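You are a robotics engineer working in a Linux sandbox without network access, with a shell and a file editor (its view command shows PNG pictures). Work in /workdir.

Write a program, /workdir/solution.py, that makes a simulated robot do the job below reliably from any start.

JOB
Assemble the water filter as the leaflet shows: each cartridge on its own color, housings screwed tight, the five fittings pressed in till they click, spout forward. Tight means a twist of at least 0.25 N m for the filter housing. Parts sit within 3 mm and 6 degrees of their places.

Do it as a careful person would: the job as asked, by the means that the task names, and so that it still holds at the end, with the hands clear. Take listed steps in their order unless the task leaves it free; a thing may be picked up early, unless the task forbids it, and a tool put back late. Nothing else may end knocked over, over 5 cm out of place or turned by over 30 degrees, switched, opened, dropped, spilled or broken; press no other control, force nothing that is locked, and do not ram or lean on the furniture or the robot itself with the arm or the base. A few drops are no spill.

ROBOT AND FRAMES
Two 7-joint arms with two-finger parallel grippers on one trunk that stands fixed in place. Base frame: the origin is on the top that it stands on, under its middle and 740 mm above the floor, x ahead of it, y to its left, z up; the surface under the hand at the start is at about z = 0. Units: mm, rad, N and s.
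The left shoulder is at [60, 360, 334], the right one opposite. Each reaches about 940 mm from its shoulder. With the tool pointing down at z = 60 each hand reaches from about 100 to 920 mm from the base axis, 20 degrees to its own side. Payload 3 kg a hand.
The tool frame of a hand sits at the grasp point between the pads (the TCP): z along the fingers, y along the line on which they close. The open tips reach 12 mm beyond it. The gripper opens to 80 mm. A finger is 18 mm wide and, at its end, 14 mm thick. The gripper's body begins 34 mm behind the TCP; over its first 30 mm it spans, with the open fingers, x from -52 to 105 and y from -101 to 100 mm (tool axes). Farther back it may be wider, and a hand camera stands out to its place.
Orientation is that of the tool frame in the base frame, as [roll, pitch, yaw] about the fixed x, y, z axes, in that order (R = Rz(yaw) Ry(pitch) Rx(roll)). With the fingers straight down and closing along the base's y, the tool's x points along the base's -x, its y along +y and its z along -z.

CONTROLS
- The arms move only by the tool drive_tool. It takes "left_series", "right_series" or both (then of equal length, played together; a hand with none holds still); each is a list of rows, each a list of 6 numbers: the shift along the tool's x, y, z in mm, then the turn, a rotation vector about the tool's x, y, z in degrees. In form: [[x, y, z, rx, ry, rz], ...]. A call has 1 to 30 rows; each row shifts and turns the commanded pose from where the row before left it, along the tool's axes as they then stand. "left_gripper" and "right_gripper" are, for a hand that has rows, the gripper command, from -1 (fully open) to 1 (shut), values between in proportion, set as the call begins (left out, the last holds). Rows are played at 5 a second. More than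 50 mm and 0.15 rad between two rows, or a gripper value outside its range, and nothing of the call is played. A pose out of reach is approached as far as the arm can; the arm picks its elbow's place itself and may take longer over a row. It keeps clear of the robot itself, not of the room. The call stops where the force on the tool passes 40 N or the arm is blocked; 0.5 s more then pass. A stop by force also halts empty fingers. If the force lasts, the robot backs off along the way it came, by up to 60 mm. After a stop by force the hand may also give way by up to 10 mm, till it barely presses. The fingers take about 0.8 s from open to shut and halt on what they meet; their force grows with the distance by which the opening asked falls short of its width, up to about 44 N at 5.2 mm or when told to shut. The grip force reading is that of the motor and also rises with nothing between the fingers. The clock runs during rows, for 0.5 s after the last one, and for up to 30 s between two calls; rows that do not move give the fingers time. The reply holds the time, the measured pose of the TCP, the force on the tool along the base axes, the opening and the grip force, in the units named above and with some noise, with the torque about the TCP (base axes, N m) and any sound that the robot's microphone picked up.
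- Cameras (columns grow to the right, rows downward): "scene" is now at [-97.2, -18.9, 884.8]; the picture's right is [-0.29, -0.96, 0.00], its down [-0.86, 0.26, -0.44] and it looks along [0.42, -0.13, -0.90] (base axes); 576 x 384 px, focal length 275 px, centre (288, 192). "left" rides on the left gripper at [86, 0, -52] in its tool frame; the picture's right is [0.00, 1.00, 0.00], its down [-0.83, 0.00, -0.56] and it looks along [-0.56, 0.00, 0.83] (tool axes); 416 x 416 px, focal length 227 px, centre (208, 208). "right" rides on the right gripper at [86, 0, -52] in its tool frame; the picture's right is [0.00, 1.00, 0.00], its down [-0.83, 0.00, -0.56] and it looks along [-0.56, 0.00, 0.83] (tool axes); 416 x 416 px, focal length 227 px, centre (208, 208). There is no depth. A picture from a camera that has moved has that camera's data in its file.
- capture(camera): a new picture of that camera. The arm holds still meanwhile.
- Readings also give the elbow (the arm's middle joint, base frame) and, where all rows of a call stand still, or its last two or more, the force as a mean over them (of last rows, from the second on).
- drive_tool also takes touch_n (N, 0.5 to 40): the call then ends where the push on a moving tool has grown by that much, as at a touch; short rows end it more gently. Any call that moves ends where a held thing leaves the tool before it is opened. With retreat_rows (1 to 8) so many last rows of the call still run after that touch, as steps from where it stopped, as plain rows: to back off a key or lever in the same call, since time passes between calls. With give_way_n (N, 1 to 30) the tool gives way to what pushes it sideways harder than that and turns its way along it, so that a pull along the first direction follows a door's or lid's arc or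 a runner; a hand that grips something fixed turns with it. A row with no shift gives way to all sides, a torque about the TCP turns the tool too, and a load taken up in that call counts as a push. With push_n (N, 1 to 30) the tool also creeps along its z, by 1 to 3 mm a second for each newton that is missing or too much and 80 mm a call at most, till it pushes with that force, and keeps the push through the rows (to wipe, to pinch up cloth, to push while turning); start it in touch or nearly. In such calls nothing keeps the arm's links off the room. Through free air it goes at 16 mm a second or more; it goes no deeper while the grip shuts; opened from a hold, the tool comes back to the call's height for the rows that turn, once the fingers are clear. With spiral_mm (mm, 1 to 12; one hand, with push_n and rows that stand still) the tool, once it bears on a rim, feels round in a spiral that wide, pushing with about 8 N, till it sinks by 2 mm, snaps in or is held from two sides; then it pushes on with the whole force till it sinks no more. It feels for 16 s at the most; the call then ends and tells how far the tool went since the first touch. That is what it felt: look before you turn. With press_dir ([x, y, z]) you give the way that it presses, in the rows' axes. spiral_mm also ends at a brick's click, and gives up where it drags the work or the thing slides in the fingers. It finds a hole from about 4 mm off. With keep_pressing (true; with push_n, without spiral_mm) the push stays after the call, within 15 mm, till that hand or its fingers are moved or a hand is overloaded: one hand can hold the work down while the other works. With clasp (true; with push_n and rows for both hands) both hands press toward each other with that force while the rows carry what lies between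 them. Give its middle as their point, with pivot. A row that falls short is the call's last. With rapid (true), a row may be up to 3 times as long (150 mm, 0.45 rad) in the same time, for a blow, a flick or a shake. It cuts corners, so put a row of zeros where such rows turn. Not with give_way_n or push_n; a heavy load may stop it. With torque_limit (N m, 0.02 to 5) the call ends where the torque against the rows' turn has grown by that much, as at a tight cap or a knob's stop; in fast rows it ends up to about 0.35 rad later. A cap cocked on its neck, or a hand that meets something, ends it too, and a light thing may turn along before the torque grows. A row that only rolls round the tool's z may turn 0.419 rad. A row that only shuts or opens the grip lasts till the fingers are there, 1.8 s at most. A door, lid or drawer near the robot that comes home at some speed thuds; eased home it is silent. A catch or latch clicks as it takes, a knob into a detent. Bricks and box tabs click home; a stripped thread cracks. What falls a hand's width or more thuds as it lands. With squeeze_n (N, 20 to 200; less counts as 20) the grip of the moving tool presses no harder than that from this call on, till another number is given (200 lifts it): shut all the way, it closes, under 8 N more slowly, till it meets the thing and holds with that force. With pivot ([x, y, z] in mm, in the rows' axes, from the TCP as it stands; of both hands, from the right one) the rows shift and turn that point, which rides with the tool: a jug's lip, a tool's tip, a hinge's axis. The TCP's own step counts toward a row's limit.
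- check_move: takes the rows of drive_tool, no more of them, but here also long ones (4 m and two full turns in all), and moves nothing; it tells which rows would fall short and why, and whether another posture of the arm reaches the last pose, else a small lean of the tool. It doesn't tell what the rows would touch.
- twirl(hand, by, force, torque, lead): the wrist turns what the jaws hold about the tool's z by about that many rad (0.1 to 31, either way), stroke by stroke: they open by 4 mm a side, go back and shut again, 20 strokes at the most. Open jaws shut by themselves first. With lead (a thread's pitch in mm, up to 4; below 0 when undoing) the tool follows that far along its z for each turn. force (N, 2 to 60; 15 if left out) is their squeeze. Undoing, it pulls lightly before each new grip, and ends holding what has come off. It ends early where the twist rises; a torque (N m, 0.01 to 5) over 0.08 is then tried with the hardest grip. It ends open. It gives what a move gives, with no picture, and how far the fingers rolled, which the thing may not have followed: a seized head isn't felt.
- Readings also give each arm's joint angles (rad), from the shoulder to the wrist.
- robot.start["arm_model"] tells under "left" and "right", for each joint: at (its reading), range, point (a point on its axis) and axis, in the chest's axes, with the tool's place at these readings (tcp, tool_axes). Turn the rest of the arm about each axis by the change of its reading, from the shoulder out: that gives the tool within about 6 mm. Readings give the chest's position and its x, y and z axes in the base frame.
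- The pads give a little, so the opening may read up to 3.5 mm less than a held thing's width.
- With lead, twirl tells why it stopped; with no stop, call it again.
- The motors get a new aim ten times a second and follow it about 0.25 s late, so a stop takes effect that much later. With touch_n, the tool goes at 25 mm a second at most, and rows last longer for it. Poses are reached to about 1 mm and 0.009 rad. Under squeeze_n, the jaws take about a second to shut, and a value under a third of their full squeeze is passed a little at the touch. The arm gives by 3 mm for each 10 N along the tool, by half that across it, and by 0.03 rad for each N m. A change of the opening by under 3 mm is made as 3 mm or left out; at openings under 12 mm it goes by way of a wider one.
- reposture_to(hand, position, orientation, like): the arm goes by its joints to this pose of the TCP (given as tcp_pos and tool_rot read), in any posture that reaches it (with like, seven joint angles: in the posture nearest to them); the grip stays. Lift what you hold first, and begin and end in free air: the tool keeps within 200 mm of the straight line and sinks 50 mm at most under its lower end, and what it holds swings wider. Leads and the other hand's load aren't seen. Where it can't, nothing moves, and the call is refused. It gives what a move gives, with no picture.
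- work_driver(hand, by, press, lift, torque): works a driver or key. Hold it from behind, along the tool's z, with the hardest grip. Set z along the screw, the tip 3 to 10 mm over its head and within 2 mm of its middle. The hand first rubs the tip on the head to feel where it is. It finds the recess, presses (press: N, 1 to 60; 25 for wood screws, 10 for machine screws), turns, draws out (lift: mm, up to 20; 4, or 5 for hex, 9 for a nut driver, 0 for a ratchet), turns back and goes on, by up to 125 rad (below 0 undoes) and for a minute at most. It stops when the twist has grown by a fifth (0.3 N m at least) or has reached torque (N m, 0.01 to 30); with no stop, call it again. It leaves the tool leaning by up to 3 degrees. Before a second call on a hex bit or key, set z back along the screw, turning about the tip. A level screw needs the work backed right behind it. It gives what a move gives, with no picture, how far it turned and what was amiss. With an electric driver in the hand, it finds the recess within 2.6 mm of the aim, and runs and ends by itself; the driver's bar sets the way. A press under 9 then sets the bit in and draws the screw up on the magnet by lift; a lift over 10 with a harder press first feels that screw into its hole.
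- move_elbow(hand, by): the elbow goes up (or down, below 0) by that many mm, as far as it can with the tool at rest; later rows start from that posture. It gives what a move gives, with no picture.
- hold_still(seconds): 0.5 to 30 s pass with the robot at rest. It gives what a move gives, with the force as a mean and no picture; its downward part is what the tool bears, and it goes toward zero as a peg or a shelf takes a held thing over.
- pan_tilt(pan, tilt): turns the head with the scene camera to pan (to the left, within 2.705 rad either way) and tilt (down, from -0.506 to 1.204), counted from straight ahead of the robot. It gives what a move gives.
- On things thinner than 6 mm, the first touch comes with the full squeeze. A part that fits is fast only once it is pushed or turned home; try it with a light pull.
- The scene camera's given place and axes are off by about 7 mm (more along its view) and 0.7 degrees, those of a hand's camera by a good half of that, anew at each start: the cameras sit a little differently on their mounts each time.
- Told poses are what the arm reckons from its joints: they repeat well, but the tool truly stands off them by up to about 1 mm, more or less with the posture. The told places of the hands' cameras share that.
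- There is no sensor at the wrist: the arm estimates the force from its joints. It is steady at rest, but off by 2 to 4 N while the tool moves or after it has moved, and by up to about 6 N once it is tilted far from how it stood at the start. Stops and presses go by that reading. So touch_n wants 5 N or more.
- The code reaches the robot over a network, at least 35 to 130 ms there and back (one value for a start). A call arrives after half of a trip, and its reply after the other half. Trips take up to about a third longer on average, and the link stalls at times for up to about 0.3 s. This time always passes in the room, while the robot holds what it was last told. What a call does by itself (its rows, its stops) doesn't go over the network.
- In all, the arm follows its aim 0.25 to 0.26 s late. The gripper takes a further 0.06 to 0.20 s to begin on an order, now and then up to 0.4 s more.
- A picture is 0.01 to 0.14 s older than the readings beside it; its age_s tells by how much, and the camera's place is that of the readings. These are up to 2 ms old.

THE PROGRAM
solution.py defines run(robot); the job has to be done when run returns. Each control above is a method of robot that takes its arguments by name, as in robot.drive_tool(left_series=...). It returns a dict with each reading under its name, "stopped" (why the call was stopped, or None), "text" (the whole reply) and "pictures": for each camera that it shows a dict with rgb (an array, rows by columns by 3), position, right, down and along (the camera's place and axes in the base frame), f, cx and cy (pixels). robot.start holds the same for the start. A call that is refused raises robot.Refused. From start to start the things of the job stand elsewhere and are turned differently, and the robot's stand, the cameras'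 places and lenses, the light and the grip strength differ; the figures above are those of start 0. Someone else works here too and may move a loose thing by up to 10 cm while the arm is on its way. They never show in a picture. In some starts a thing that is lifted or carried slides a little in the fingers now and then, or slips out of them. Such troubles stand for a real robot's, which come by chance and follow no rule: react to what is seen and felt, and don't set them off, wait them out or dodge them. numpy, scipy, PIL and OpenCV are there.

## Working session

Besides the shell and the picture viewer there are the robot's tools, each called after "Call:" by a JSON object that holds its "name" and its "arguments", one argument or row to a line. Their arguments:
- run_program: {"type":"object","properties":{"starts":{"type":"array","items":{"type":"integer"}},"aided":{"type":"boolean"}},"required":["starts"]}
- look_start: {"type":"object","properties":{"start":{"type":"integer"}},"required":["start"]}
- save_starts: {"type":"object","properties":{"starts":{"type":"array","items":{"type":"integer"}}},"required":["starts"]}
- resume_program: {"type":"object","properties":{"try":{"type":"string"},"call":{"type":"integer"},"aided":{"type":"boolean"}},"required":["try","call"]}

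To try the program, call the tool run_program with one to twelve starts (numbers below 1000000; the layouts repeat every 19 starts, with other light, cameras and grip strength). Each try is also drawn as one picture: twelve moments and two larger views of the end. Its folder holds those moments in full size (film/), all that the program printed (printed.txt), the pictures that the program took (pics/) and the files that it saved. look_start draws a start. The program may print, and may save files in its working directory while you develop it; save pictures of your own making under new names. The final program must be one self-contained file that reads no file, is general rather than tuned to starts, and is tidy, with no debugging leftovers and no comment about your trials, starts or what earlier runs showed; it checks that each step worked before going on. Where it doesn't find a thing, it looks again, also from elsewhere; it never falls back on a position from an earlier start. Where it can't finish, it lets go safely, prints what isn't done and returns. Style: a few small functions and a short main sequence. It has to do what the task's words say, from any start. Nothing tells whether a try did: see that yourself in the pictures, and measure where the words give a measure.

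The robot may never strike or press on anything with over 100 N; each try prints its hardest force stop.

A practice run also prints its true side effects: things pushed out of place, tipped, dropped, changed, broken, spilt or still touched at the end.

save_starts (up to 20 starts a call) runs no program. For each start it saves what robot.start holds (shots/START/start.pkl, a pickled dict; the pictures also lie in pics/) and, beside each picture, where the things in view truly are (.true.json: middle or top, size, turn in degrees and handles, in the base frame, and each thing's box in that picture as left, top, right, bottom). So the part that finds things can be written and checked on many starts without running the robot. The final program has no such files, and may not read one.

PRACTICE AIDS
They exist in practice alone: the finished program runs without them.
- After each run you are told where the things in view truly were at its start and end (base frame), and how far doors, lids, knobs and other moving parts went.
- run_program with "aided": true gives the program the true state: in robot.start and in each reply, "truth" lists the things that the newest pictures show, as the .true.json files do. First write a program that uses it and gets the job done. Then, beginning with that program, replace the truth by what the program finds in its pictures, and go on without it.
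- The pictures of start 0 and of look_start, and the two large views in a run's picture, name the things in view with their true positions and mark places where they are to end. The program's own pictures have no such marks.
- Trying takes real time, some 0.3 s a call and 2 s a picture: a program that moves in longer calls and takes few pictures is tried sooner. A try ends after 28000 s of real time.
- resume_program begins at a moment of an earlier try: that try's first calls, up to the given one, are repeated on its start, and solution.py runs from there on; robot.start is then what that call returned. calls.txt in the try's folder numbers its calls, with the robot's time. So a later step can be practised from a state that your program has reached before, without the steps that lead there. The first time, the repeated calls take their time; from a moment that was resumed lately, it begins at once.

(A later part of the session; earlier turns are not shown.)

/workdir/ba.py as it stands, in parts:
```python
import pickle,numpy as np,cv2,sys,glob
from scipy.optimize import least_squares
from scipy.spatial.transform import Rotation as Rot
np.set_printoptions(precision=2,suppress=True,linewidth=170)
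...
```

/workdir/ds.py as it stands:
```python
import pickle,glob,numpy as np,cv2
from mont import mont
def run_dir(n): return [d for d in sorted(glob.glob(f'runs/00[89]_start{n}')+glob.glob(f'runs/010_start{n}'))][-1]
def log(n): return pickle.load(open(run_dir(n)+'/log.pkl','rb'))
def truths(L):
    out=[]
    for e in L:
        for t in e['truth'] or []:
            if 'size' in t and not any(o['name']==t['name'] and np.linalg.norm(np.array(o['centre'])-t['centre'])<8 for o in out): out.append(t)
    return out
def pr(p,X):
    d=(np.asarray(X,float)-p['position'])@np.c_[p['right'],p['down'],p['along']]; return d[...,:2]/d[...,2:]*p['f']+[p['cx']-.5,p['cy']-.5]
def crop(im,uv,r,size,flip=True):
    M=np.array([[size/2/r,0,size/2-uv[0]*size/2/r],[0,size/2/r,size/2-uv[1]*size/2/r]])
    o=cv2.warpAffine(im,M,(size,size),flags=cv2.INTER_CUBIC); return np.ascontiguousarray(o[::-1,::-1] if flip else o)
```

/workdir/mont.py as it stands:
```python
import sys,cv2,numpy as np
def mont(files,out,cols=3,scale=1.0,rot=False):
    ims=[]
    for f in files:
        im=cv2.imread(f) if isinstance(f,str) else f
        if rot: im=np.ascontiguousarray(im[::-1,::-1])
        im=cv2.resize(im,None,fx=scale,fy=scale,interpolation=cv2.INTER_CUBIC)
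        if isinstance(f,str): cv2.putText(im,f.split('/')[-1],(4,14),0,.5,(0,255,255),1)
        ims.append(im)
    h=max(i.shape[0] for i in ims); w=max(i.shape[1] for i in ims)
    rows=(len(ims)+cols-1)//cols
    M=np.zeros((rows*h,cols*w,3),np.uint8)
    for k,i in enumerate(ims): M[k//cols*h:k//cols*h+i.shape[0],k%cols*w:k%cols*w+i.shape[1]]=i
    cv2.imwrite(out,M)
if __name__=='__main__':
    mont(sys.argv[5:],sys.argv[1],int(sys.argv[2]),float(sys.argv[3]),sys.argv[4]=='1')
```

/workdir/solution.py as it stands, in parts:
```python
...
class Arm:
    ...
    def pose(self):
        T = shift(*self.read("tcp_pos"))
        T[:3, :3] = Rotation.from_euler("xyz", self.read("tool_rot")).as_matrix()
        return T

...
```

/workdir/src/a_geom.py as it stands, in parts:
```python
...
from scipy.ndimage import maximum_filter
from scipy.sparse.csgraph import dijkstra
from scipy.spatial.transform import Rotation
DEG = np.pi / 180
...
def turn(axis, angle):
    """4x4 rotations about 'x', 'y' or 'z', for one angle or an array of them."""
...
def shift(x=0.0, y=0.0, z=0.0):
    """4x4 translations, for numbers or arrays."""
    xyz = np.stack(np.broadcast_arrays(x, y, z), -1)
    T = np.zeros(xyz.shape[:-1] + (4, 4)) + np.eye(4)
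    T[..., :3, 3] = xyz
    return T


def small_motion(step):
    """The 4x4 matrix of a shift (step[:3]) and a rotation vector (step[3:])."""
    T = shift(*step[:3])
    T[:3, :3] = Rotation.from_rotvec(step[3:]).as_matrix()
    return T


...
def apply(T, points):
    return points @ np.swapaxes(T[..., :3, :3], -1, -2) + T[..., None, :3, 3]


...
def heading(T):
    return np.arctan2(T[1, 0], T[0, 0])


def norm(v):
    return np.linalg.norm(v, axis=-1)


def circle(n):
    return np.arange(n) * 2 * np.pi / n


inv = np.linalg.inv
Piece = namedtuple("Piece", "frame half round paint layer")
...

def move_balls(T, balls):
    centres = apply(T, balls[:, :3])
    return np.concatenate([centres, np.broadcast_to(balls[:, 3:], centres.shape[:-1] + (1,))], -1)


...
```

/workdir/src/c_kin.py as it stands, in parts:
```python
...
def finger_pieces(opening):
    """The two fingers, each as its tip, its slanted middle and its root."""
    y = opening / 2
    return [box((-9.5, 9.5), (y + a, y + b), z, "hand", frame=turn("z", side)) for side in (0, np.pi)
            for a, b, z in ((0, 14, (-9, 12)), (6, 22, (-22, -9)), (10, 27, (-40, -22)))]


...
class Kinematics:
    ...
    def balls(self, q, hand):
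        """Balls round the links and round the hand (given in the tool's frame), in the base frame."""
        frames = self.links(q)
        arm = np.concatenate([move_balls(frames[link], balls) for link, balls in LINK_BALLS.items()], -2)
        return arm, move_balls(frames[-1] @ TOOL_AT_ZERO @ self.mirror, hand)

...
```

View /workdir/v/a.png

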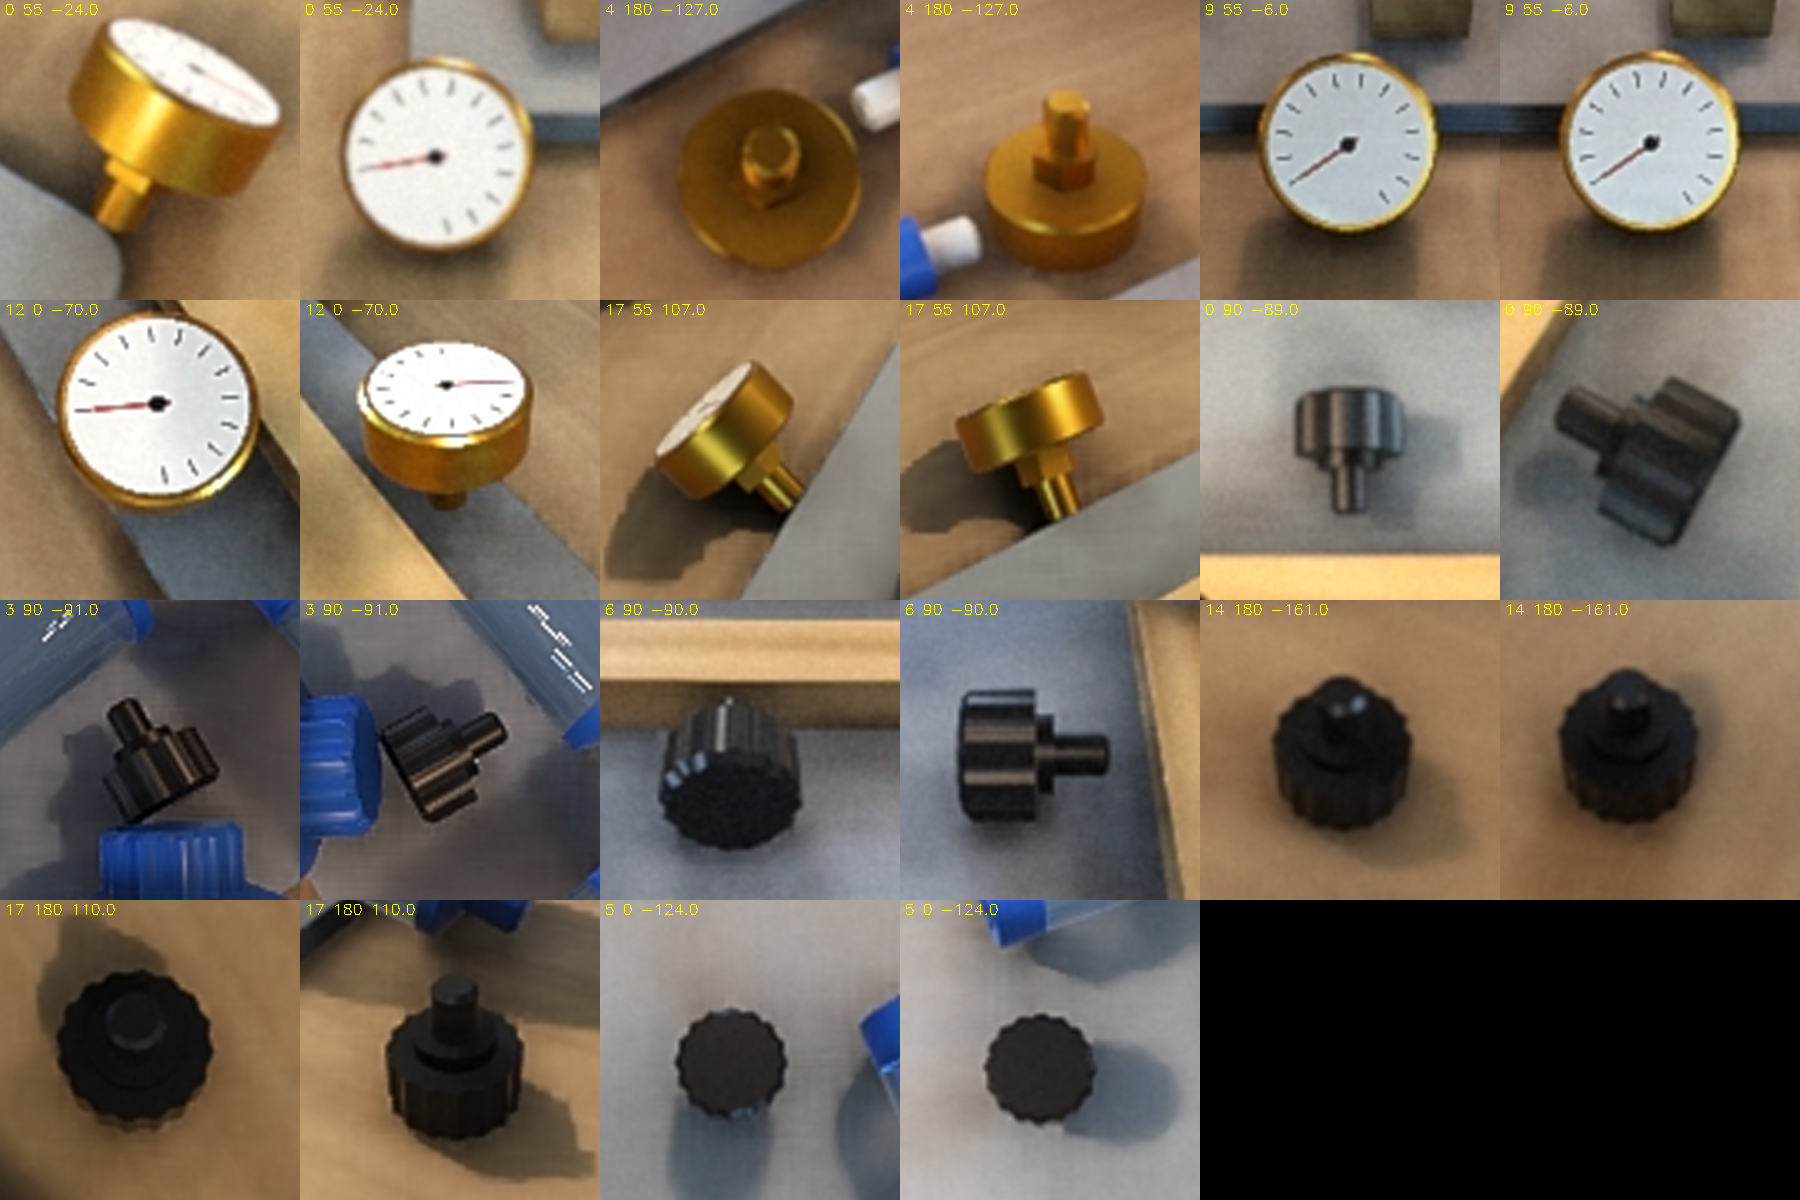

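```bash
cd /workdir && cat > t.py <<'E'
from ds import *
np.set_printoptions(precision=2,suppress=True,linewidth=200)
for n in range(19):
    L=log(n); T=truths(L); out=''
    base=[t for t in T if 'base' in t['name']][0]['centre']
    boards=[t for t in T if 'board' in t['name']]
    g=np.stack(np.meshgrid(np.arange(120,520,6),np.arange(-600,600,6)),-1).reshape(-1,2).astype(float)
    inb=np.zeros(len(g),bool); far=np.abs(g[:,1]-base[1])<500
    for t in boards+[dict(centre=base)]:
        d=np.abs(g-t['centre'][:2])
        if 'name' in t: inb|=(d<(130,110)).all(1); far&=~(d<(190,165)).all(1)
        else: far&=~(d<(90,150)).all(1)
    for cam in ('left','right'):
        W=[];G=[]
        for e in L:
            if e['cam']!=cam: continue
            p=e['pic']; r=[]
            for m,z in ((far,0),(inb,10)):
                X=np.c_[g[m],np.full(m.sum(),z)]; uv=pr(p,X).round().astype(int); ok=(uv>=0).all(1)&(uv<(416,260)).all(1)&((X-p['position'])@p['along']>50)
                c=np.log(p['rgb'][uv[ok,1],uv[ok,0]]+8.); r.append(np.median(np.c_[c[:,0]-c[:,1],c[:,1]-c[:,2],np.exp(c[:,1])-8],0) if ok.sum()>150 else np.full(3,np.nan))
            W.append(r[0]);G.append(r[1])
        W=np.array(W);G=np.array(G)
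        out+=f" | {cam[0]} W {np.nanmedian(W[:3],0)[:2]} sd{np.nanstd(W,0)[:2]} L{np.nanmin(W[:,2]):.0f}-{np.nanmax(W[:,2]):.0f} G {np.nanmedian(G[:3],0)[:2]} L{np.nanmin(G[:,2]):.0f}-{np.nanmax(G[:,2]):.0f}"
    print('%2d'%n,out)
E
python t.py 2>/dev/null
```

```text
 0  | l W [0.24 0.36] sd[0.01 0.01] L98-147 G [0.02 0.06] L95-152 | r W [0.24 0.35] sd[0.1  0.16] L108-162 G [0.03 0.05] L117-204
 1  | l W [0.27 0.4 ] sd[0.01 0.01] L77-134 G [0.07 0.1 ] L68-146 | r W [0.17 0.3 ] sd[0.12 0.18] L96-144 G [-0.02  0.03] L113-174
 2  | l W [0.26 0.43] sd[0.01 0.01] L131-163 G [0.05 0.11] L67-172 | r W [0.24 0.36] sd[0.02 0.03] L96-211 G [0.05 0.08] L101-218
 3  | l W [0.32 0.4 ] sd[0.03 0.05] L61-147 G [0.1  0.09] L60-157 | r W [0.22 0.31] sd[0.01 0.02] L102-144 G [0.02 0.02] L103-150
 4  | l W [0.27 0.34] sd[0.01 0.02] L92-141 G [0.06 0.02] L94-156 | r W [0.22 0.27] sd[0.02 0.03] L111-170 G [ 0.04 -0.01] L102-199
 5  | l W [0.25 0.35] sd[0.01 0.01] L120-141 G [0.04 0.05] L67-159 | r W [0.22 0.3 ] sd[0.02 0.03] L113-162 G [0.04 0.02] L125-186
 6  | l W [0.24 0.29] sd[0.1  0.13] L90-150 G [ 0.01 -0.02] L117-153 | r W [0.21 0.25] sd[0.01 0.02] L94-122 G [ 0.   -0.05] L113-144
 7  | l W [0.29 0.43] sd[0.03 0.04] L65-108 G [0.07 0.12] L72-134 | r W [0.24 0.35] sd[0.02 0.03] L89-133 G [0.06 0.07] L94-176
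 8  | l W [0.31 0.42] sd[0.01 0.01] L121-139 G [0.1  0.09] L97-161 | r W [0.27 0.36] sd[0.02 0.03] L82-168 G [0.09 0.08] L107-194
 9  | l W [0.27 0.38] sd[0.03 0.04] L91-131 G [0.05 0.07] L75-165 | r W [0.26 0.32] sd[0.02 0.02] L92-128 G [0.08 0.05] L90-143
10  | l W [0.28 0.36] sd[0.   0.01] L112-131 G [0.07 0.06] L116-145 | r W [0.15 0.29] sd[0.02 0.03] L101-148 G [-0.04  0.01] L93-154
11  | l W [0.29 0.35] sd[0.01 0.01] L110-150 G [0.06 0.03] L76-167 | r W [0.26 0.31] sd[0.03 0.03] L105-166 G [ 0.05 -0.01] L95-132
12  | l W [0.19 0.35] sd[0.01 0.01] L150-163 G [0.   0.05] L106-180 | r W [0.18 0.28] sd[0.02 0.02] L125-224 G [-0.01 -0.02] L118-221
13  | l W [0.19 0.33] sd[0.01 0.03] L56-150 G [-0.02  0.02] L69-148 | r W [0.26 0.36] sd[0.01 0.02] L86-115 G [0.06 0.07] L74-109
14  | l W [0.25 0.32] sd[0.02 0.03] L86-158 G [0.02 0.01] L66-167 | r W [0.22 0.29] sd[0.01 0.02] L102-128 G [0.03 0.02] L96-151
15  | l W [0.31 0.39] sd[0.   0.01] L113-145 G [0.09 0.08] L106-149 | r W [0.25 0.33] sd[0.03 0.04] L111-169 G [0.06 0.03] L78-167
16  | l W [0.23 0.37] sd[0.01 0.01] L106-155 G [0.02 0.05] L88-159 | r W [0.22 0.35] sd[0.04 0.06] L111-220 G [0.02 0.05] L93-196
17  | l W [0.27 0.38] sd[0.01 0.01] L91-143 G [0.07 0.06] L75-171 | r W [0.21 0.36] sd[0.03 0.03] L78-202 G [0.02 0.06] L74-202
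18  | l W [0.22 0.27] sd[0.01 0.01] L136-160 G [ 0.01 -0.01] L111-184 | r W [0.23 0.26] sd[0.02 0.03] L84-152 G [ 0.   -0.07] L91-163
```

```bash
cd /workdir && python - <<'E'
s=open('src/a_geom.py').read()
a=s.index('inv = np.linalg.inv'); b=s.index('def move_balls')
s=s[:a]+'''def ramp(value, zero, one):
    return np.clip((value - zero) / (one - zero), 0, 1)


inv = np.linalg.inv
Piece = namedtuple("Piece", "frame half round bore paint")


def box(x, y, z, paint=None, frame=np.eye(4)):
    """A box over the three ranges."""
    span = np.array([x, y, z], float)
    return Piece(frame @ shift(*span.mean(1)), np.ptp(span, axis=1) / 2, False, 0, paint)


def rod(diameter, z, paint=None, frame=np.eye(4), bore=0):
    """A cylinder or a tube along z."""
    r = diameter / 2
    return box((-r, r), (-r, r), z, paint, frame)._replace(round=True, bore=bore / 2)


def corners(piece):
    """Points whose convex hull is the piece."""
    flat = np.c_[np.cos(circle(32)), np.sin(circle(32))] if piece.round else [(1, 1), (1, -1), (-1, -1), (-1, 1)]
    unit = np.vstack([np.c_[flat, np.full(len(flat), z)] for z in (-1, 1)])
    return apply(piece.frame, unit * piece.half)


def depth_outside(piece, points):
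    """Signed distance of points (in the model's frame) from the piece."""
    p = np.abs((points - piece.frame[:3, 3]) @ piece.frame[:3, :3])
    d = p - piece.half
    if piece.round:
        r = norm(p[..., :2])
        d = np.stack([np.maximum(r - piece.half[0], piece.bore - r) if piece.bore else r - piece.half[0], d[..., 2]], -1)
    return norm(np.maximum(d, 0)) + np.minimum(d.max(-1), 0)


def ray_hit(piece, origins, rays):
    """How far along each ray the piece begins; inf where the ray misses it."""
    o, d = (origins - piece.frame[:3, 3]) @ piece.frame[:3, :3], rays @ piece.frame[:3, :3] + 1e-9
    middle, half = -o / d, piece.half / np.abs(d)
    if not piece.round:
        near, far = (middle - half).max(-1), (middle + half).min(-1)
    else:
        speed = d[..., 0] ** 2 + d[..., 1] ** 2
        closest = -(o[..., 0] * d[..., 0] + o[..., 1] * d[..., 1]) / speed
        miss = (o[..., 0] ** 2 + o[..., 1] ** 2) / speed - closest ** 2
        outer, inner = (np.sqrt(np.maximum(r ** 2 / speed - miss, 0)) for r in (piece.half[0], piece.bore))
        near = np.maximum(closest - outer, middle[..., 2] - half[..., 2])
        far = np.minimum(closest + outer, middle[..., 2] + half[..., 2])
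        near = np.where(np.abs(near - closest) < inner, closest + inner, near)
    return np.where((near < far) & (near > 0), near, np.inf)


def edges(piece, spacing):
    """Points on a piece's sharp edges, and the edges' directions there."""
    points = []
    if piece.round:
        for r in {piece.half[0], piece.bore} - {0}:
            points += [((r * np.cos(a), r * np.sin(a), z), (-np.sin(a), np.cos(a), 0))
                       for a in circle(int(max(6 * r / spacing, 10))) for z in (-piece.half[2], piece.half[2])]
    else:
        for i in range(3):
            points += [(np.roll((t, u, v), i) * piece.half, np.eye(3)[i])
                       for t in spread(2 * piece.half[i] / spacing) for u in (-1, 1) for v in (-1, 1)]
    points = np.array(points) @ piece.frame[:3, :3].T
    points[:, 0] += piece.frame[:3, 3]
    return points


def spread(count):
    """About that many numbers, evenly spread between -1 and 1."""
    count = int(count + 0.7)
    return (2 * np.arange(count) + 1) / max(count, 1) - 1


class Model:
    """The shape of a thing: painted pieces for the cameras, and the hull that the hands keep off.

    key is the paint to look for first, leans are the angles from upright at which the thing can rest,
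    and headings the ways in which it may be turned when it stands.
    """

    def __init__(self, pieces, hull=None, key=None, leans=(0,), headings=(0,)):
        self.pieces, self.hull, self.key = pieces, hull or pieces, key
        self.points = np.vstack([corners(p) for p in self.hull])
        self.low, self.high = self.points.min(0), self.points.max(0)
        self.middle = (self.low + self.high) / 2
        self.radius = norm(self.points - self.middle).max()
        self.spacing = self.radius / 9
        self.edges = np.vstack([edges(p, self.spacing) for p in pieces])
        self.round = len(headings) == 1
        self.leans = np.array(leans) * DEG
        self.rests = np.array([turn("z", a) @ turn("x", b) for b in self.leans
                               for a in (circle(30) if np.sin(b) > 0.1 else headings)])

    def set_down(self, turns, spots):
        """Poses with these turns that have the middle over the spots and the lowest point at their height."""
        points = apply(turns, self.points - self.middle)
        return shift(spots[..., 0], spots[..., 1], spots[..., 2] - points[..., 2].min(-1)) @ turns @ shift(*-self.middle)

    def distance(self, pose, balls, limit=40.0):
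        """How far balls (..., 4: centre and radius) are from the thing at this pose, up to limit."""
        result = np.full(balls.shape[:-1], limit)
        local = (balls[..., :3] - pose[:3, 3]) @ pose[:3, :3]
        near = np.maximum(self.low - local, local - self.high).max(-1) < balls[..., 3] + limit
        if near.any():
            local, radii = local[near], balls[..., 3][near]
            result[near] = np.minimum(limit, np.min([depth_outside(p, local) for p in self.hull], 0) - radii)
        return result


'''+s[b:]
s=s.replace("from scipy.sparse.csgraph","from scipy.optimize import least_squares\nfrom scipy.sparse.csgraph")
open('src/a_geom.py','w').write(s)
s=open('src/c_kin.py').read()
s=s.replace('z, "hand", frame=turn','z, frame=turn')
open('src/c_kin.py','w').write(s)
E
cat > src/b_models.py <<'E'
# ---------------------------------------------------------------- the things
# A part's z is up when it is assembled, and its origin is the middle of its lower end.

BASE_TOP, PORT_TOP, NECK_TOP, PEG_TOP, STEM = 39.0, 53.0, 55.0, 63.0, 11.0
NECKS = {"white": (30, 86), "black": (30, 0), "green": (30, -86)}
PORTS = {"blue": (-44, 108), "brass": (-44, 52), "red": (-44, -4), "black": (-44, -56), "white": (-44, -108)}
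SQUARE = np.arange(-45, 46, 7.5) * DEG


def base_model():
    plate = box((-68, 68), (-130, 130), (0, BASE_TOP), "gray")
    necks = [rod(47, (BASE_TOP, NECK_TOP), paint, shift(*at), bore=42) for paint, at in NECKS.items()]
    pegs = [rod(12, (BASE_TOP, PEG_TOP), paint, shift(*at)) for paint, at in NECKS.items()]
    floors = [rod(42, (BASE_TOP, BASE_TOP + 0.2), paint, shift(*at)) for paint, at in NECKS.items()]
    ports = [rod(21, (BASE_TOP, PORT_TOP), paint, shift(*at)) for paint, at in PORTS.items()]
    labels = [box((-41.5, -34.5), (-16, 16), (BASE_TOP, BASE_TOP + 0.2), paint, shift(*at)) for paint, at in NECKS.items()]
    hull = [plate] + necks + pegs + ports
    return Model(hull + floors + labels, hull, "gray", headings=SQUARE)


def spout_model():
    arch = [rod(9.5, (-5.5, 5.5), "chrome", shift(-26, 0, 91) @ turn("y", -a) @ shift(26)) for a in np.arange(11, 180, 22.5) * DEG]
    pipe = [rod(9.5, (0, STEM), "white"), rod(19, (STEM, 38), "white"), rod(9.5, (38, 91), "chrome"),
            rod(9.5, (75, 91), "chrome", shift(-52))]
    return Model(pipe + arch, key="white", leans=(0, 90, 270), headings=circle(30))


def cartridge_model(paint):
    return Model([rod(38, (0, 78), paint, bore=13), rod(13, (3, 75), "black")], [rod(38, (0, 78))], paint, (0, 90))


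SLAB = box((-165, 165), (-140, 140), (0, 10), "gray")
BASE = base_model()
RIB_BOARD = Model([SLAB] + [box((-141, -69), (y - 6, y + 6), (10, 18), "wood") for y in (-90, 0, 90)], key="gray", headings=SQUARE)
PEG_BOARD = Model([SLAB] + [box((x - 13, x + 13), (-110, 110), (10, 26), "wood") for x in (-120, -40)], key="gray", headings=SQUARE)
LEAFLET_FACE = box((0, 2), (-210, 210), (0, 297), "paper", shift(-96, 0, 8) @ turn("y", 30 * DEG))
LEAFLET = Model([LEAFLET_FACE], [LEAFLET_FACE, box((-97, 97), (-210, 210), (0, 10)), box((20, 97), (-210, 210), (0, 200))],
                "paper", headings=SQUARE)
RING = Model([rod(58.5, (0, 5), "red", bore=49.5)], key="red")
HOUSING = Model([rod(57, (0, 14), "blue", bore=48), rod(54, (14, 84), "glass"), rod(57, (84, 90), "blue"), rod(34, (90, 105), "blue")],
                [rod(57, (0, 90)), rod(34, (90, 105))], "blue", (0, 90, 180))
SIDEWAYS = shift(z=32) @ turn("y", np.pi / 2)
ELBOW = Model([rod(9.5, (0, STEM), "white"), rod(17.5, (STEM, 41), "blue"), rod(16.5, (0, 22), "blue", SIDEWAYS),
               rod(14, (22, 25), "white", SIDEWAYS)], key="blue", leans=(0, 90, 270), headings=circle(30))
GAUGE = Model([rod(9.5, (0, STEM), "brass"), rod(14, (STEM, 19), "brass"), rod(38, (19, 33), "brass"), rod(35, (33, 33.5), "white")],
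              key="brass", leans=(0, 55, 90, 180))
STOPPER = Model([rod(9.5, (0, STEM), "red"), rod(17.5, (STEM, 26), "red"), rod(21.5, (26, 32), "red")], key="red", leans=(0, 82, 180))
KNOB = Model([rod(9.5, (0, STEM), "black"), rod(18, (STEM, 15.5), "black"), rod(29.5, (15.5, 32), "black")], key="black",
             leans=(0, 58, 90, 180))
SPOUT = spout_model()
CARTRIDGES = {paint: cartridge_model(paint) for paint in NECKS}
POLE = Model([rod(120, (0, 110)), box((0, 88), (-60, 60), (0, 110)), rod(56, (0, 1000)), box((-180, 60), (-90, 90), (800, 1000))])
PEDESTAL = Model([rod(172, (0, 40)), rod(140, (0, 250)), box((-160, 0), (-95, 95), (0, 130))])


E
cat > src/d_vision.py <<'E'
# ---------------------------------------------------------------- seeing

PAINTS = ["none", "blue", "glass", "green", "red", "brass", "black", "white", "gray", "wood", "paper", "chrome"]
WOOD_TINT = np.array([0.21, 0.30])
Outline = namedtuple("Outline", "points normals inside outside valid")


def paint_maps(rgb):
    """The picture with its colour cast and exposure taken out, and how well each pixel suits each paint."""
    level = np.log(rgb + 8)
    tint = level[..., :2] - level[..., 1:]
    cast = np.zeros(2)
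    for _ in range(3):
        off = tint - cast - WOOD_TINT * ((tint - cast).sum(-1, keepdims=True) > 0.25)
        table = (norm(off) < 0.15) & (level[..., 1] > 4)
        cast += np.median(off[table], 0) if table.any() else 0
    level -= np.array([cast[0], 0, -cast[1]]) + (np.median(level[table, 1]) if table.any() else 5)
    red, yellow, light = level[..., 0] - level[..., 1], level[..., 1] - level[..., 2], level.max(-1)
    warm, colour = red + yellow, np.ptp(level, axis=-1)
    maps = dict(
        none=np.ones_like(red), chrome=np.full_like(red, 0.7),
        blue=ramp(warm, -0.35, -0.7), glass=ramp(warm, 0.25, 0.0) * ramp(warm, -1.0, -0.6),
        green=ramp(red, -0.1, -0.3) * ramp(yellow, 0.05, 0.25), red=ramp(red, 0.45, 0.7),
        brass=ramp(yellow, 0.45, 0.7) * ramp(red, 0.7, 0.55), black=ramp(light, -0.4, -0.8) * ramp(colour, 0.6, 0.35),
        white=ramp(light, -0.4, 0.25) * ramp(colour, 0.42, 0.28), gray=ramp(colour, 0.32, 0.2) * ramp(light, -1.2, -0.8),
        wood=ramp(warm, 0.25, 0.4) * ramp(red, 0.55, 0.45), paper=ramp(light, -0.3, 0.15) * ramp(colour, 0.45, 0.33))
    return np.exp(level).astype(np.float32), np.array([maps[paint] for paint in PAINTS], np.float32)


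class View:
    """One picture from a hand's camera."""

    def __init__(self, picture, arm):
        self.arm, self.tool, self.opening = arm, arm.pose, arm.read("opening")
        self.told = shift(*picture["position"])
        self.told[:3, :3] = Rotation.from_matrix(np.c_[picture["right"], picture["down"], picture["along"]]).as_matrix()
        self.f, self.centre = picture["f"], np.array([picture["cx"], picture["cy"]]) - 0.5
        self.image, self.maps = paint_maps(cv2.GaussianBlur(np.float32(picture["rgb"]), (0, 0), 0.6))
        self.size = np.array(self.image.shape[1::-1])
        self.mask_hand()

    @property
    def camera(self):
        return self.told @ small_motion(self.arm.camera_error)

    def project(self, points):
        """The pixels of points that are given in the camera's frame."""
        return points[..., :2] / np.maximum(points[..., 2:], 1) * self.f + self.centre

    def cover(self, pieces, pose, margin):
        """The pixels that pieces cover, with a margin."""
        mask = np.zeros(self.size[::-1], np.uint8)
        for piece in pieces:
            points = apply(inv(self.camera) @ pose, corners(piece))
            if points[:, 2].min() > 5:
                cv2.fillConvexPoly(mask, cv2.convexHull(np.int32(self.project(points) * 8)), 1, shift=3)
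        return cv2.dilate(mask, np.ones((2 * margin + 1,) * 2, np.uint8)) > 0

    def mask_hand(self):
        self.clear = ~self.cover(finger_pieces(self.opening), self.tool, 3 if self.arm.camera_error.any() else 12)
        self.clear[:2] = self.clear[-36:] = self.clear[:, :2] = self.clear[:, -2:] = False

    def index(self, pixels):
        """Row and column of the nearest pixels."""
        pixels = np.clip(pixels + 0.5, 0, self.size - 1).astype(np.intp)
        return pixels[..., 1], pixels[..., 0]


def paints_hit(pieces, eyes, rays):
    """How far each ray gets, and the paint that it meets. Glass counts where nothing lies behind it."""
    hits = np.array([ray_hit(p, eyes, rays) + (1e5 if p.paint == "glass" else 0) for p in pieces])
    paints = np.array([PAINTS.index(p.paint or "none") for p in pieces])[hits.argmin(0)]
    return hits.min(0), np.where(np.isinf(hits.min(0)), 0, paints)


def outline(model, poses, view, margin=0.0, others=()):
    """Where the picture should show a change of paint if the model stood at each of the poses.

    The points are in the model's frame; the normals are in the picture and lead from inside to outside.
    Things in others (for a single pose only) may hide some of the points.
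    """
    to_camera = inv(view.camera) @ poses
    eyes = inv(to_camera)[:, None, :3, 3]
    samples = [np.broadcast_to(model.edges, (len(poses),) + model.edges.shape)]
    for piece in (p for p in model.pieces if p.round):
        eye = apply(inv(piece.frame), eyes[:, 0])
        angles = np.arctan2(eye[:, 1:2], eye[:, :1]) + np.arccos(np.minimum(piece.half[0] / norm(eye[:, None, :2]), 1)) * (1, -1)
        for z in spread(2 * piece.half[2] / model.spacing):
            flank = apply(piece.frame, np.stack([np.cos(angles), np.sin(angles), np.full_like(angles, z)], -1) * piece.half)
            samples.append(np.stack([flank, np.broadcast_to(piece.frame[:3, 2], flank.shape)], -2))
    points, tangents = np.moveaxis(np.concatenate(samples, 1), -2, 0)
    rays = points - eyes
    across = np.cross(rays, tangents)
    across /= norm(across)[..., None] + 1e-9
    gap = across * np.maximum(1.3 * norm(rays) / view.f, margin)[..., None]
    reach, paints = paints_hit(model.pieces, eyes, np.array([rays, rays - gap, rays + gap]))
    valid = (paints[1] != paints[2]) & (reach[0] > 1 - 1.0 / norm(rays))
    flip = reach[2] < reach[1]
    inside, outside = np.where(flip, paints[2], paints[1]), np.where(flip, paints[1], paints[2])
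    across[flip] *= -1
    for thing in others:
        T = inv(thing.pose) @ poses[0]
        far, paint = paints_hit(thing.model.pieces, apply(T, eyes), (rays + across * norm(gap)[..., None]) @ T[:3, :3].T)
        valid &= (far % 1e5 > 0.99) & (paint != inside) | np.isinf(far)
    normals = (across @ np.swapaxes(to_camera[:, :3, :3], 1, 2))[..., :2]
    order = np.argsort(~valid, 1, kind="stable")[:, :max(valid.sum(1).max(), 1)]
    pick = np.arange(len(poses))[:, None], order
    return Outline(*(part[pick] for part in (points, normals / (norm(normals)[..., None] + 1e-9), inside, outside, valid)))


def evidence(view, line, inner, outer):
    """From 0 to 1: how well pairs of pixels show the change of paint that an outline expects."""
    a, b = view.image[inner], view.image[outer]
    contrast = ((a - b) ** 2).sum(-1) / ((a + b) ** 2).sum(-1)
    behind = np.where(line.outside > 0, 0.5 + 0.5 * view.maps[(line.outside,) + outer], 1)
    return view.maps[(line.inside,) + inner] * behind * (1 - 0.5 * view.maps[(line.inside,) + outer]) * contrast / (contrast + 0.004)


def match(model, poses, views, offsets=np.zeros((1, 3)), margin=0.0, others=()):
    """For each offset and pose: how well the pictures show the model there, from 0 to 1."""
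    total, seen = np.zeros((2, len(offsets), len(poses)))
    for view in views:
        line = outline(model, poses, view, margin, others)
        camera = view.camera
        points = np.float32(apply(inv(camera) @ poses, line.points) + (offsets @ camera[:3, :3])[:, None, None])
        pixels, gap = view.project(points), line.normals * np.maximum(1.5, margin * view.f / np.maximum(points[..., 2:], 50))
        inner, outer = view.index(pixels - gap), view.index(pixels + gap)
        weight = (line.valid & view.clear[inner] & view.clear[outer]) / np.maximum(line.valid.sum(-1, keepdims=True), 20)
        total += (weight * evidence(view, line, inner, outer)).sum(-1)
        seen += weight.sum(-1)
    return total / np.maximum(seen + 0.05, 0.6)


def trace(model, pose, view, reach, others):
    """Look across the outline, up to reach mm, for the real edges: model points, normals, pixels and weights."""
    line = Outline(*(part[0, :, None] for part in outline(model, pose[None], view, others=others)))
    points = apply(inv(view.camera) @ pose, line.points)
    reach = np.clip(reach * view.f / np.median(points[..., 2]), 2, 25)
    steps = np.arange(-int(2 * reach) - 3, int(2 * reach) + 4) / 2
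    pixels = view.project(points) + steps[:, None] * line.normals
    inner, outer = view.index(pixels - 1.5 * line.normals), view.index(pixels + 1.5 * line.normals)
    colours = cv2.remap(view.image, np.float32(pixels), None, cv2.INTER_LINEAR)
    slope = norm(np.gradient(colours, axis=1)) ** 2
    sharpness = np.sqrt(slope) / norm(colours)
    quality = evidence(view, line, inner, outer) * sharpness / (sharpness + 0.06) * np.exp(-0.5 * (steps / reach) ** 2)
    best = quality[:, 3:-3].argmax(1)[:, None] + 3
    rows, window = np.arange(len(best))[:, None], best + np.arange(-3, 4)
    peak = slope[rows, window] ** 2 + 1e-12
    found = (peak[..., None] * pixels[rows, window]).sum(1) / peak.sum(1, keepdims=True)
    weight = (quality * line.valid * (view.clear[inner] & view.clear[outer]))[rows, best][:, 0]
    good = weight > 0.06
    return line.points[good, 0], line.normals[good, 0], found[good], np.sqrt(weight[good])


FREE = np.array([30, 30, 30, 0.6, 0.6, 0.6])
FLAT = np.array([30, 30, 0, 0, 0, 0.6])
CAMERA_PLAY = np.array([5, 5, 5, 0.01, 0.01, 0.01])


def fit(model, pose, views, reaches, play=FREE, axes=np.eye(4), others=(), arms=()):
    """The pose that puts the model's outline on the pictures' edges.

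    play says how far the model may shift and turn along the given axes. The cameras of the given arms
    are calibrated along with it.
    """
    pivot = shift(*apply(pose, model.middle[None])[0] - axes[:3, 3]) @ axes
    scale = np.concatenate([play] + [CAMERA_PLAY] * len(arms))
    x = np.concatenate([np.zeros(6)] + [arm.camera_error / CAMERA_PLAY for arm in arms])

    def take(x):
        for arm, error in zip(arms, (x * scale)[6:].reshape(-1, 6)):
            arm.camera_error = error
        return pivot @ small_motion(x[:6] * play) @ inv(pivot) @ pose

    def misses(x):
        moved = take(x)
        return np.concatenate([((view.project(apply(inv(view.camera) @ moved, points)) - found) * normals).sum(1) * weight
                               for view, (points, normals, found, weight) in zip(views, traces)] + [x / 2])

    for reach in reaches:
        traces = [trace(model, take(x), view, reach, others) for view in views]
        for _ in range(3):
            now = misses(x)
            J = np.array([(misses(x + step) - now) / 1e-4 if s else step[0] * 0 * now for step, s in zip(np.eye(len(x)) * 1e-4, scale)]).T
            w = 1 / (1 + (now / (0.25 + 0.2 * reach)) ** 2)
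            x = x - np.linalg.solve(J.T * w @ J + 1e-6 * np.eye(len(x)), J.T * w @ now)
    return take(x)


E
cat > build.py <<'E'
import sys,glob
parts=sorted(glob.glob('src/[a-g]_*.py'))
src=''.join(open(p).read() for p in parts)
open('lib.py','w').write(src)
if len(sys.argv)>1: open('solution.py','w').write(src+''.join(open(p).read() for p in sys.argv[1:] if p!='-'))
E
python build.py
cat >> ds.py <<'E'
import lib
from lib import *
np.set_printoptions(precision=2,suppress=True,linewidth=200)
class A:
    def __init__(s,side): s.side=side; s.camera_error=np.zeros(6)
    def read(s,k): return s.op
def views(L):
    arms={k:A(k) for k in('left','right')}; V=[]
    for e in L:
        if e['cam']=='scene': continue
        a=arms[e['cam']]; a.pose=e['pose'][a.side]; a.op=e['op'][a.side]; v=View(e['pic'],a); v.tag=e['tag']; v.rgb=e['pic']['rgb']; v.truth=e.get('truth'); V.append(v)
    return V,list(arms.values())
def draw(v,items,k=3,r=None,size=None,centre=None,tr=0):
    im=cv2.resize(v.rgb[...,::-1],None,fx=k,fy=k,interpolation=cv2.INTER_CUBIC)
    for m,T in items:
        l=outline(m,T[None],v); uv=v.project(apply(inv(v.camera)@T,l.points[0]))[l.valid[0]]
        for p in (uv+.5)*k-.5: cv2.circle(im,tuple(int(x) for x in np.clip(p,-9999,9999)*8),8,(255,0,255),-1,cv2.LINE_AA,3)
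        if tr:
            for p in (trace(m,T,v,tr,())[2]+.5)*k-.5: cv2.circle(im,tuple(int(x) for x in p*8),6,(0,255,255),-1,cv2.LINE_AA,3)
    if r:
        c=apply(inv(v.camera),np.array([centre],float)); return crop(im,(v.project(c)[0]+.5)*k,r*k*v.f/c[0,2],size)
    return np.ascontiguousarray(im[::-1,::-1])
E
cat > t.py <<'E'
from ds import *
import time
for n in range(19):
    L=log(n); T=truths(L); V,arms=views(L); t0=time.time()
    b=[t for t in T if 'base' in t['name']][0]['centre']
    vs=[v for v in V if v.tag in('base','survey')]
    P=fit(BASE,shift(b[0]+3,b[1]-3),vs,(10,6,3,2,1,1),FLAT,arms=arms)
    print(n,P[:2,3]-b[:2],'%.2f'%(heading(P)/DEG),[a.camera_error/(1,1,1,DEG,DEG,DEG) for a in arms],np.array([match(BASE,P[None],[v])[0,0] for v in vs[6:]]),'%.1f'%(time.time()-t0))
    if n==3: mont([draw(v,[(BASE,P)],tr=1) for v in vs[6:]],'v/a.png',3,.55)
E
python t.py
```

```text
0 [-0.34  0.75] -0.07 [array([-0.59, -2.63, -8.43, -0.34,  0.21,  0.04]), array([-1.06,  1.45,  6.6 ,  0.09,  0.28,  0.49])] [0.74 0.73 0.55 0.49 0.22 0.32] 0.5
1 [-0.7  -0.15] -0.14 [array([-1.62, -1.1 , -0.92,  0.21,  0.08, -0.16]), array([  4.63,  -4.02, -11.55,  -0.37,  -0.64,   0.15])] [0.56 0.64 0.43 0.57 0.4  0.57] 0.5
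2 [-0.31 -0.04] -0.07 [array([-4.49,  2.04,  9.98,  0.39,  0.23, -0.3 ]), array([-3.21, -3.22, -4.04, -0.03, -0.35, -0.61])] [0.64 0.66 0.45 0.52 0.5  0.27] 0.4
3 [-0.62 -0.16] -0.11 [array([-0.1 ,  0.98, -0.88, -0.14,  0.07,  0.45]), array([ 4.33, -1.66, -4.39, -0.32, -0.45, -0.41])] [0.65 0.63 0.48 0.51 0.37 0.53] 0.4
4 [-0.59 -0.05] -0.02 [array([ 2.87,  0.85,  2.06, -0.36, -0.27, -0.15]), array([ 3.  ,  2.84, -4.3 ,  0.02,  0.12,  0.04])] [0.67 0.66 0.61 0.58 0.26 0.53] 0.4
5 [-1.48 -0.06] -0.05 [array([-2.02, -1.25, -0.87,  0.22, -0.02, -0.05]), array([-2.29,  6.24, -2.31,  0.07, -0.14, -0.34])] [0.56 0.5  0.31 0.61 0.43 0.56] 0.4
6 [ 0.18 -0.48] -0.04 [array([-3.95,  1.51,  3.93, -0.36,  0.27, -0.09]), array([-1.09, -2.19, -4.4 ,  0.02, -0.4 , -0.18])] [0.66 0.64 0.49 0.62 0.42 0.51] 0.4
7 [-0.75  0.39] -0.04 [array([-5.58,  3.36, -1.27, -0.45,  0.25,  0.42]), array([-2.07, -1.38, -0.51, -0.46, -0.6 , -0.03])] [0.67 0.63 0.49 0.63 0.44 0.61] 0.4
8 [ 0.61 -0.48] -0.01 [array([-0.11,  2.83, -0.28,  0.25,  0.19, -0.38]), array([ 1.21, -2.73, -8.63, -0.43,  0.06, -0.1 ])] [0.52 0.38 0.4  0.65 0.47 0.56] 0.4
9 [-0.12  0.81] 0.07 [array([ 4.19, -3.09, -2.78, -0.26, -0.06,  0.13]), array([-0.27, -0.47, -6.16,  0.01,  0.03,  0.16])] [0.68 0.59 0.49 0.64 0.26 0.46] 0.5
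10 [ 0.16 -0.25] -0.01 [array([-0.81,  1.59,  4.15, -0.14,  0.01,  0.37]), array([ 1.59, -0.87, -7.62, -0.04, -0.43,  0.16])] [0.61 0.64 0.48 0.54 0.37 0.54] 0.5
11 [-1.    0.46] -0.11 [array([ 2.3 ,  1.71, -3.22,  0.08,  0.25,  0.33]), array([0.75, 2.02, 6.77, 0.64, 0.01, 0.64])] [0.63 0.52 0.53 0.67 0.56 0.54] 0.4
12 [-0.    0.11] 0.03 [array([-1.57,  1.88, -3.46, -0.12,  0.15, -0.06]), array([ 3.03, -3.62, -9.15,  0.11, -0.66,  0.22])] [0.64 0.67 0.5  0.57 0.43 0.5 ] 0.4
13 [ 0.19 -0.22] 0.04 [array([-0.7 ,  3.05, -0.11,  0.08,  0.29,  0.21]), array([-3.48, -0.03,  3.58, -0.05, -0.28,  0.07])] [0.61 0.6  0.6  0.67 0.2  0.49] 0.4
14 [-0.34 -0.13] 0.13 [array([ 0.3 ,  1.03, -6.24, -0.05,  0.52,  0.36]), array([ -1.99,  -2.19, -10.16,   0.1 ,  -0.27,  -0.03])] [0.67 0.66 0.61 0.52 0.21 0.4 ] 0.4
15 [0.08 0.03] -0.00 [array([-2.52, -0.6 ,  1.49,  0.  ,  0.14,  0.  ]), array([ 5.62, -0.37, -2.01,  0.17, -0.25,  0.31])] [0.54 0.53 0.53 0.58 0.19 0.55] 0.4
16 [-0.51  0.54] -0.07 [array([ 3.44, -4.36,  4.82, -0.12,  0.42, -0.15]), array([ 1.96, -1.69, -0.84, -0.43, -0.3 , -0.07])] [0.56 0.57 0.46 0.65 0.25 0.5 ] 0.4
17 [ 0.44 -0.25] 0.12 [array([ -4.03,   0.23, -10.66,   0.24,   0.2 ,   0.11]), array([-0.37, -0.52,  6.  ,  0.08, -0.14,  0.12])] [0.65 0.54 0.5  0.54 0.34 0.35] 0.4
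18 [-0.24  0.35] 0.01 [array([-0.57,  3.47,  2.48,  0.07,  0.08,  0.08]), array([ 0.99, -3.89,  1.32, -0.08, -0.54, -0.48])] [0.67 0.71 0.58 0.57 0.19 0.57] 0.4/workdir/lib.py:526: RuntimeWarning: divide by zero encountered in divide
  sharpness = np.sqrt(slope) / norm(colours)
/workdir/lib.py:526: RuntimeWarning: invalid value encountered in divide
  sharpness = np.sqrt(slope) / norm(colours)
/workdir/lib.py:527: RuntimeWarning: invalid value encountered in multiply
  quality = evidence(view, line, inner, outer) * sharpness / (sharpness + 0.06) * np.exp(-0.5 * (steps / reach) ** 2)
/workdir/lib.py:527: RuntimeWarning: invalid value encountered in divide
  quality = evidence(view, line, inner, outer) * sharpness / (sharpness + 0.06) * np.exp(-0.5 * (steps / reach) ** 2)
```

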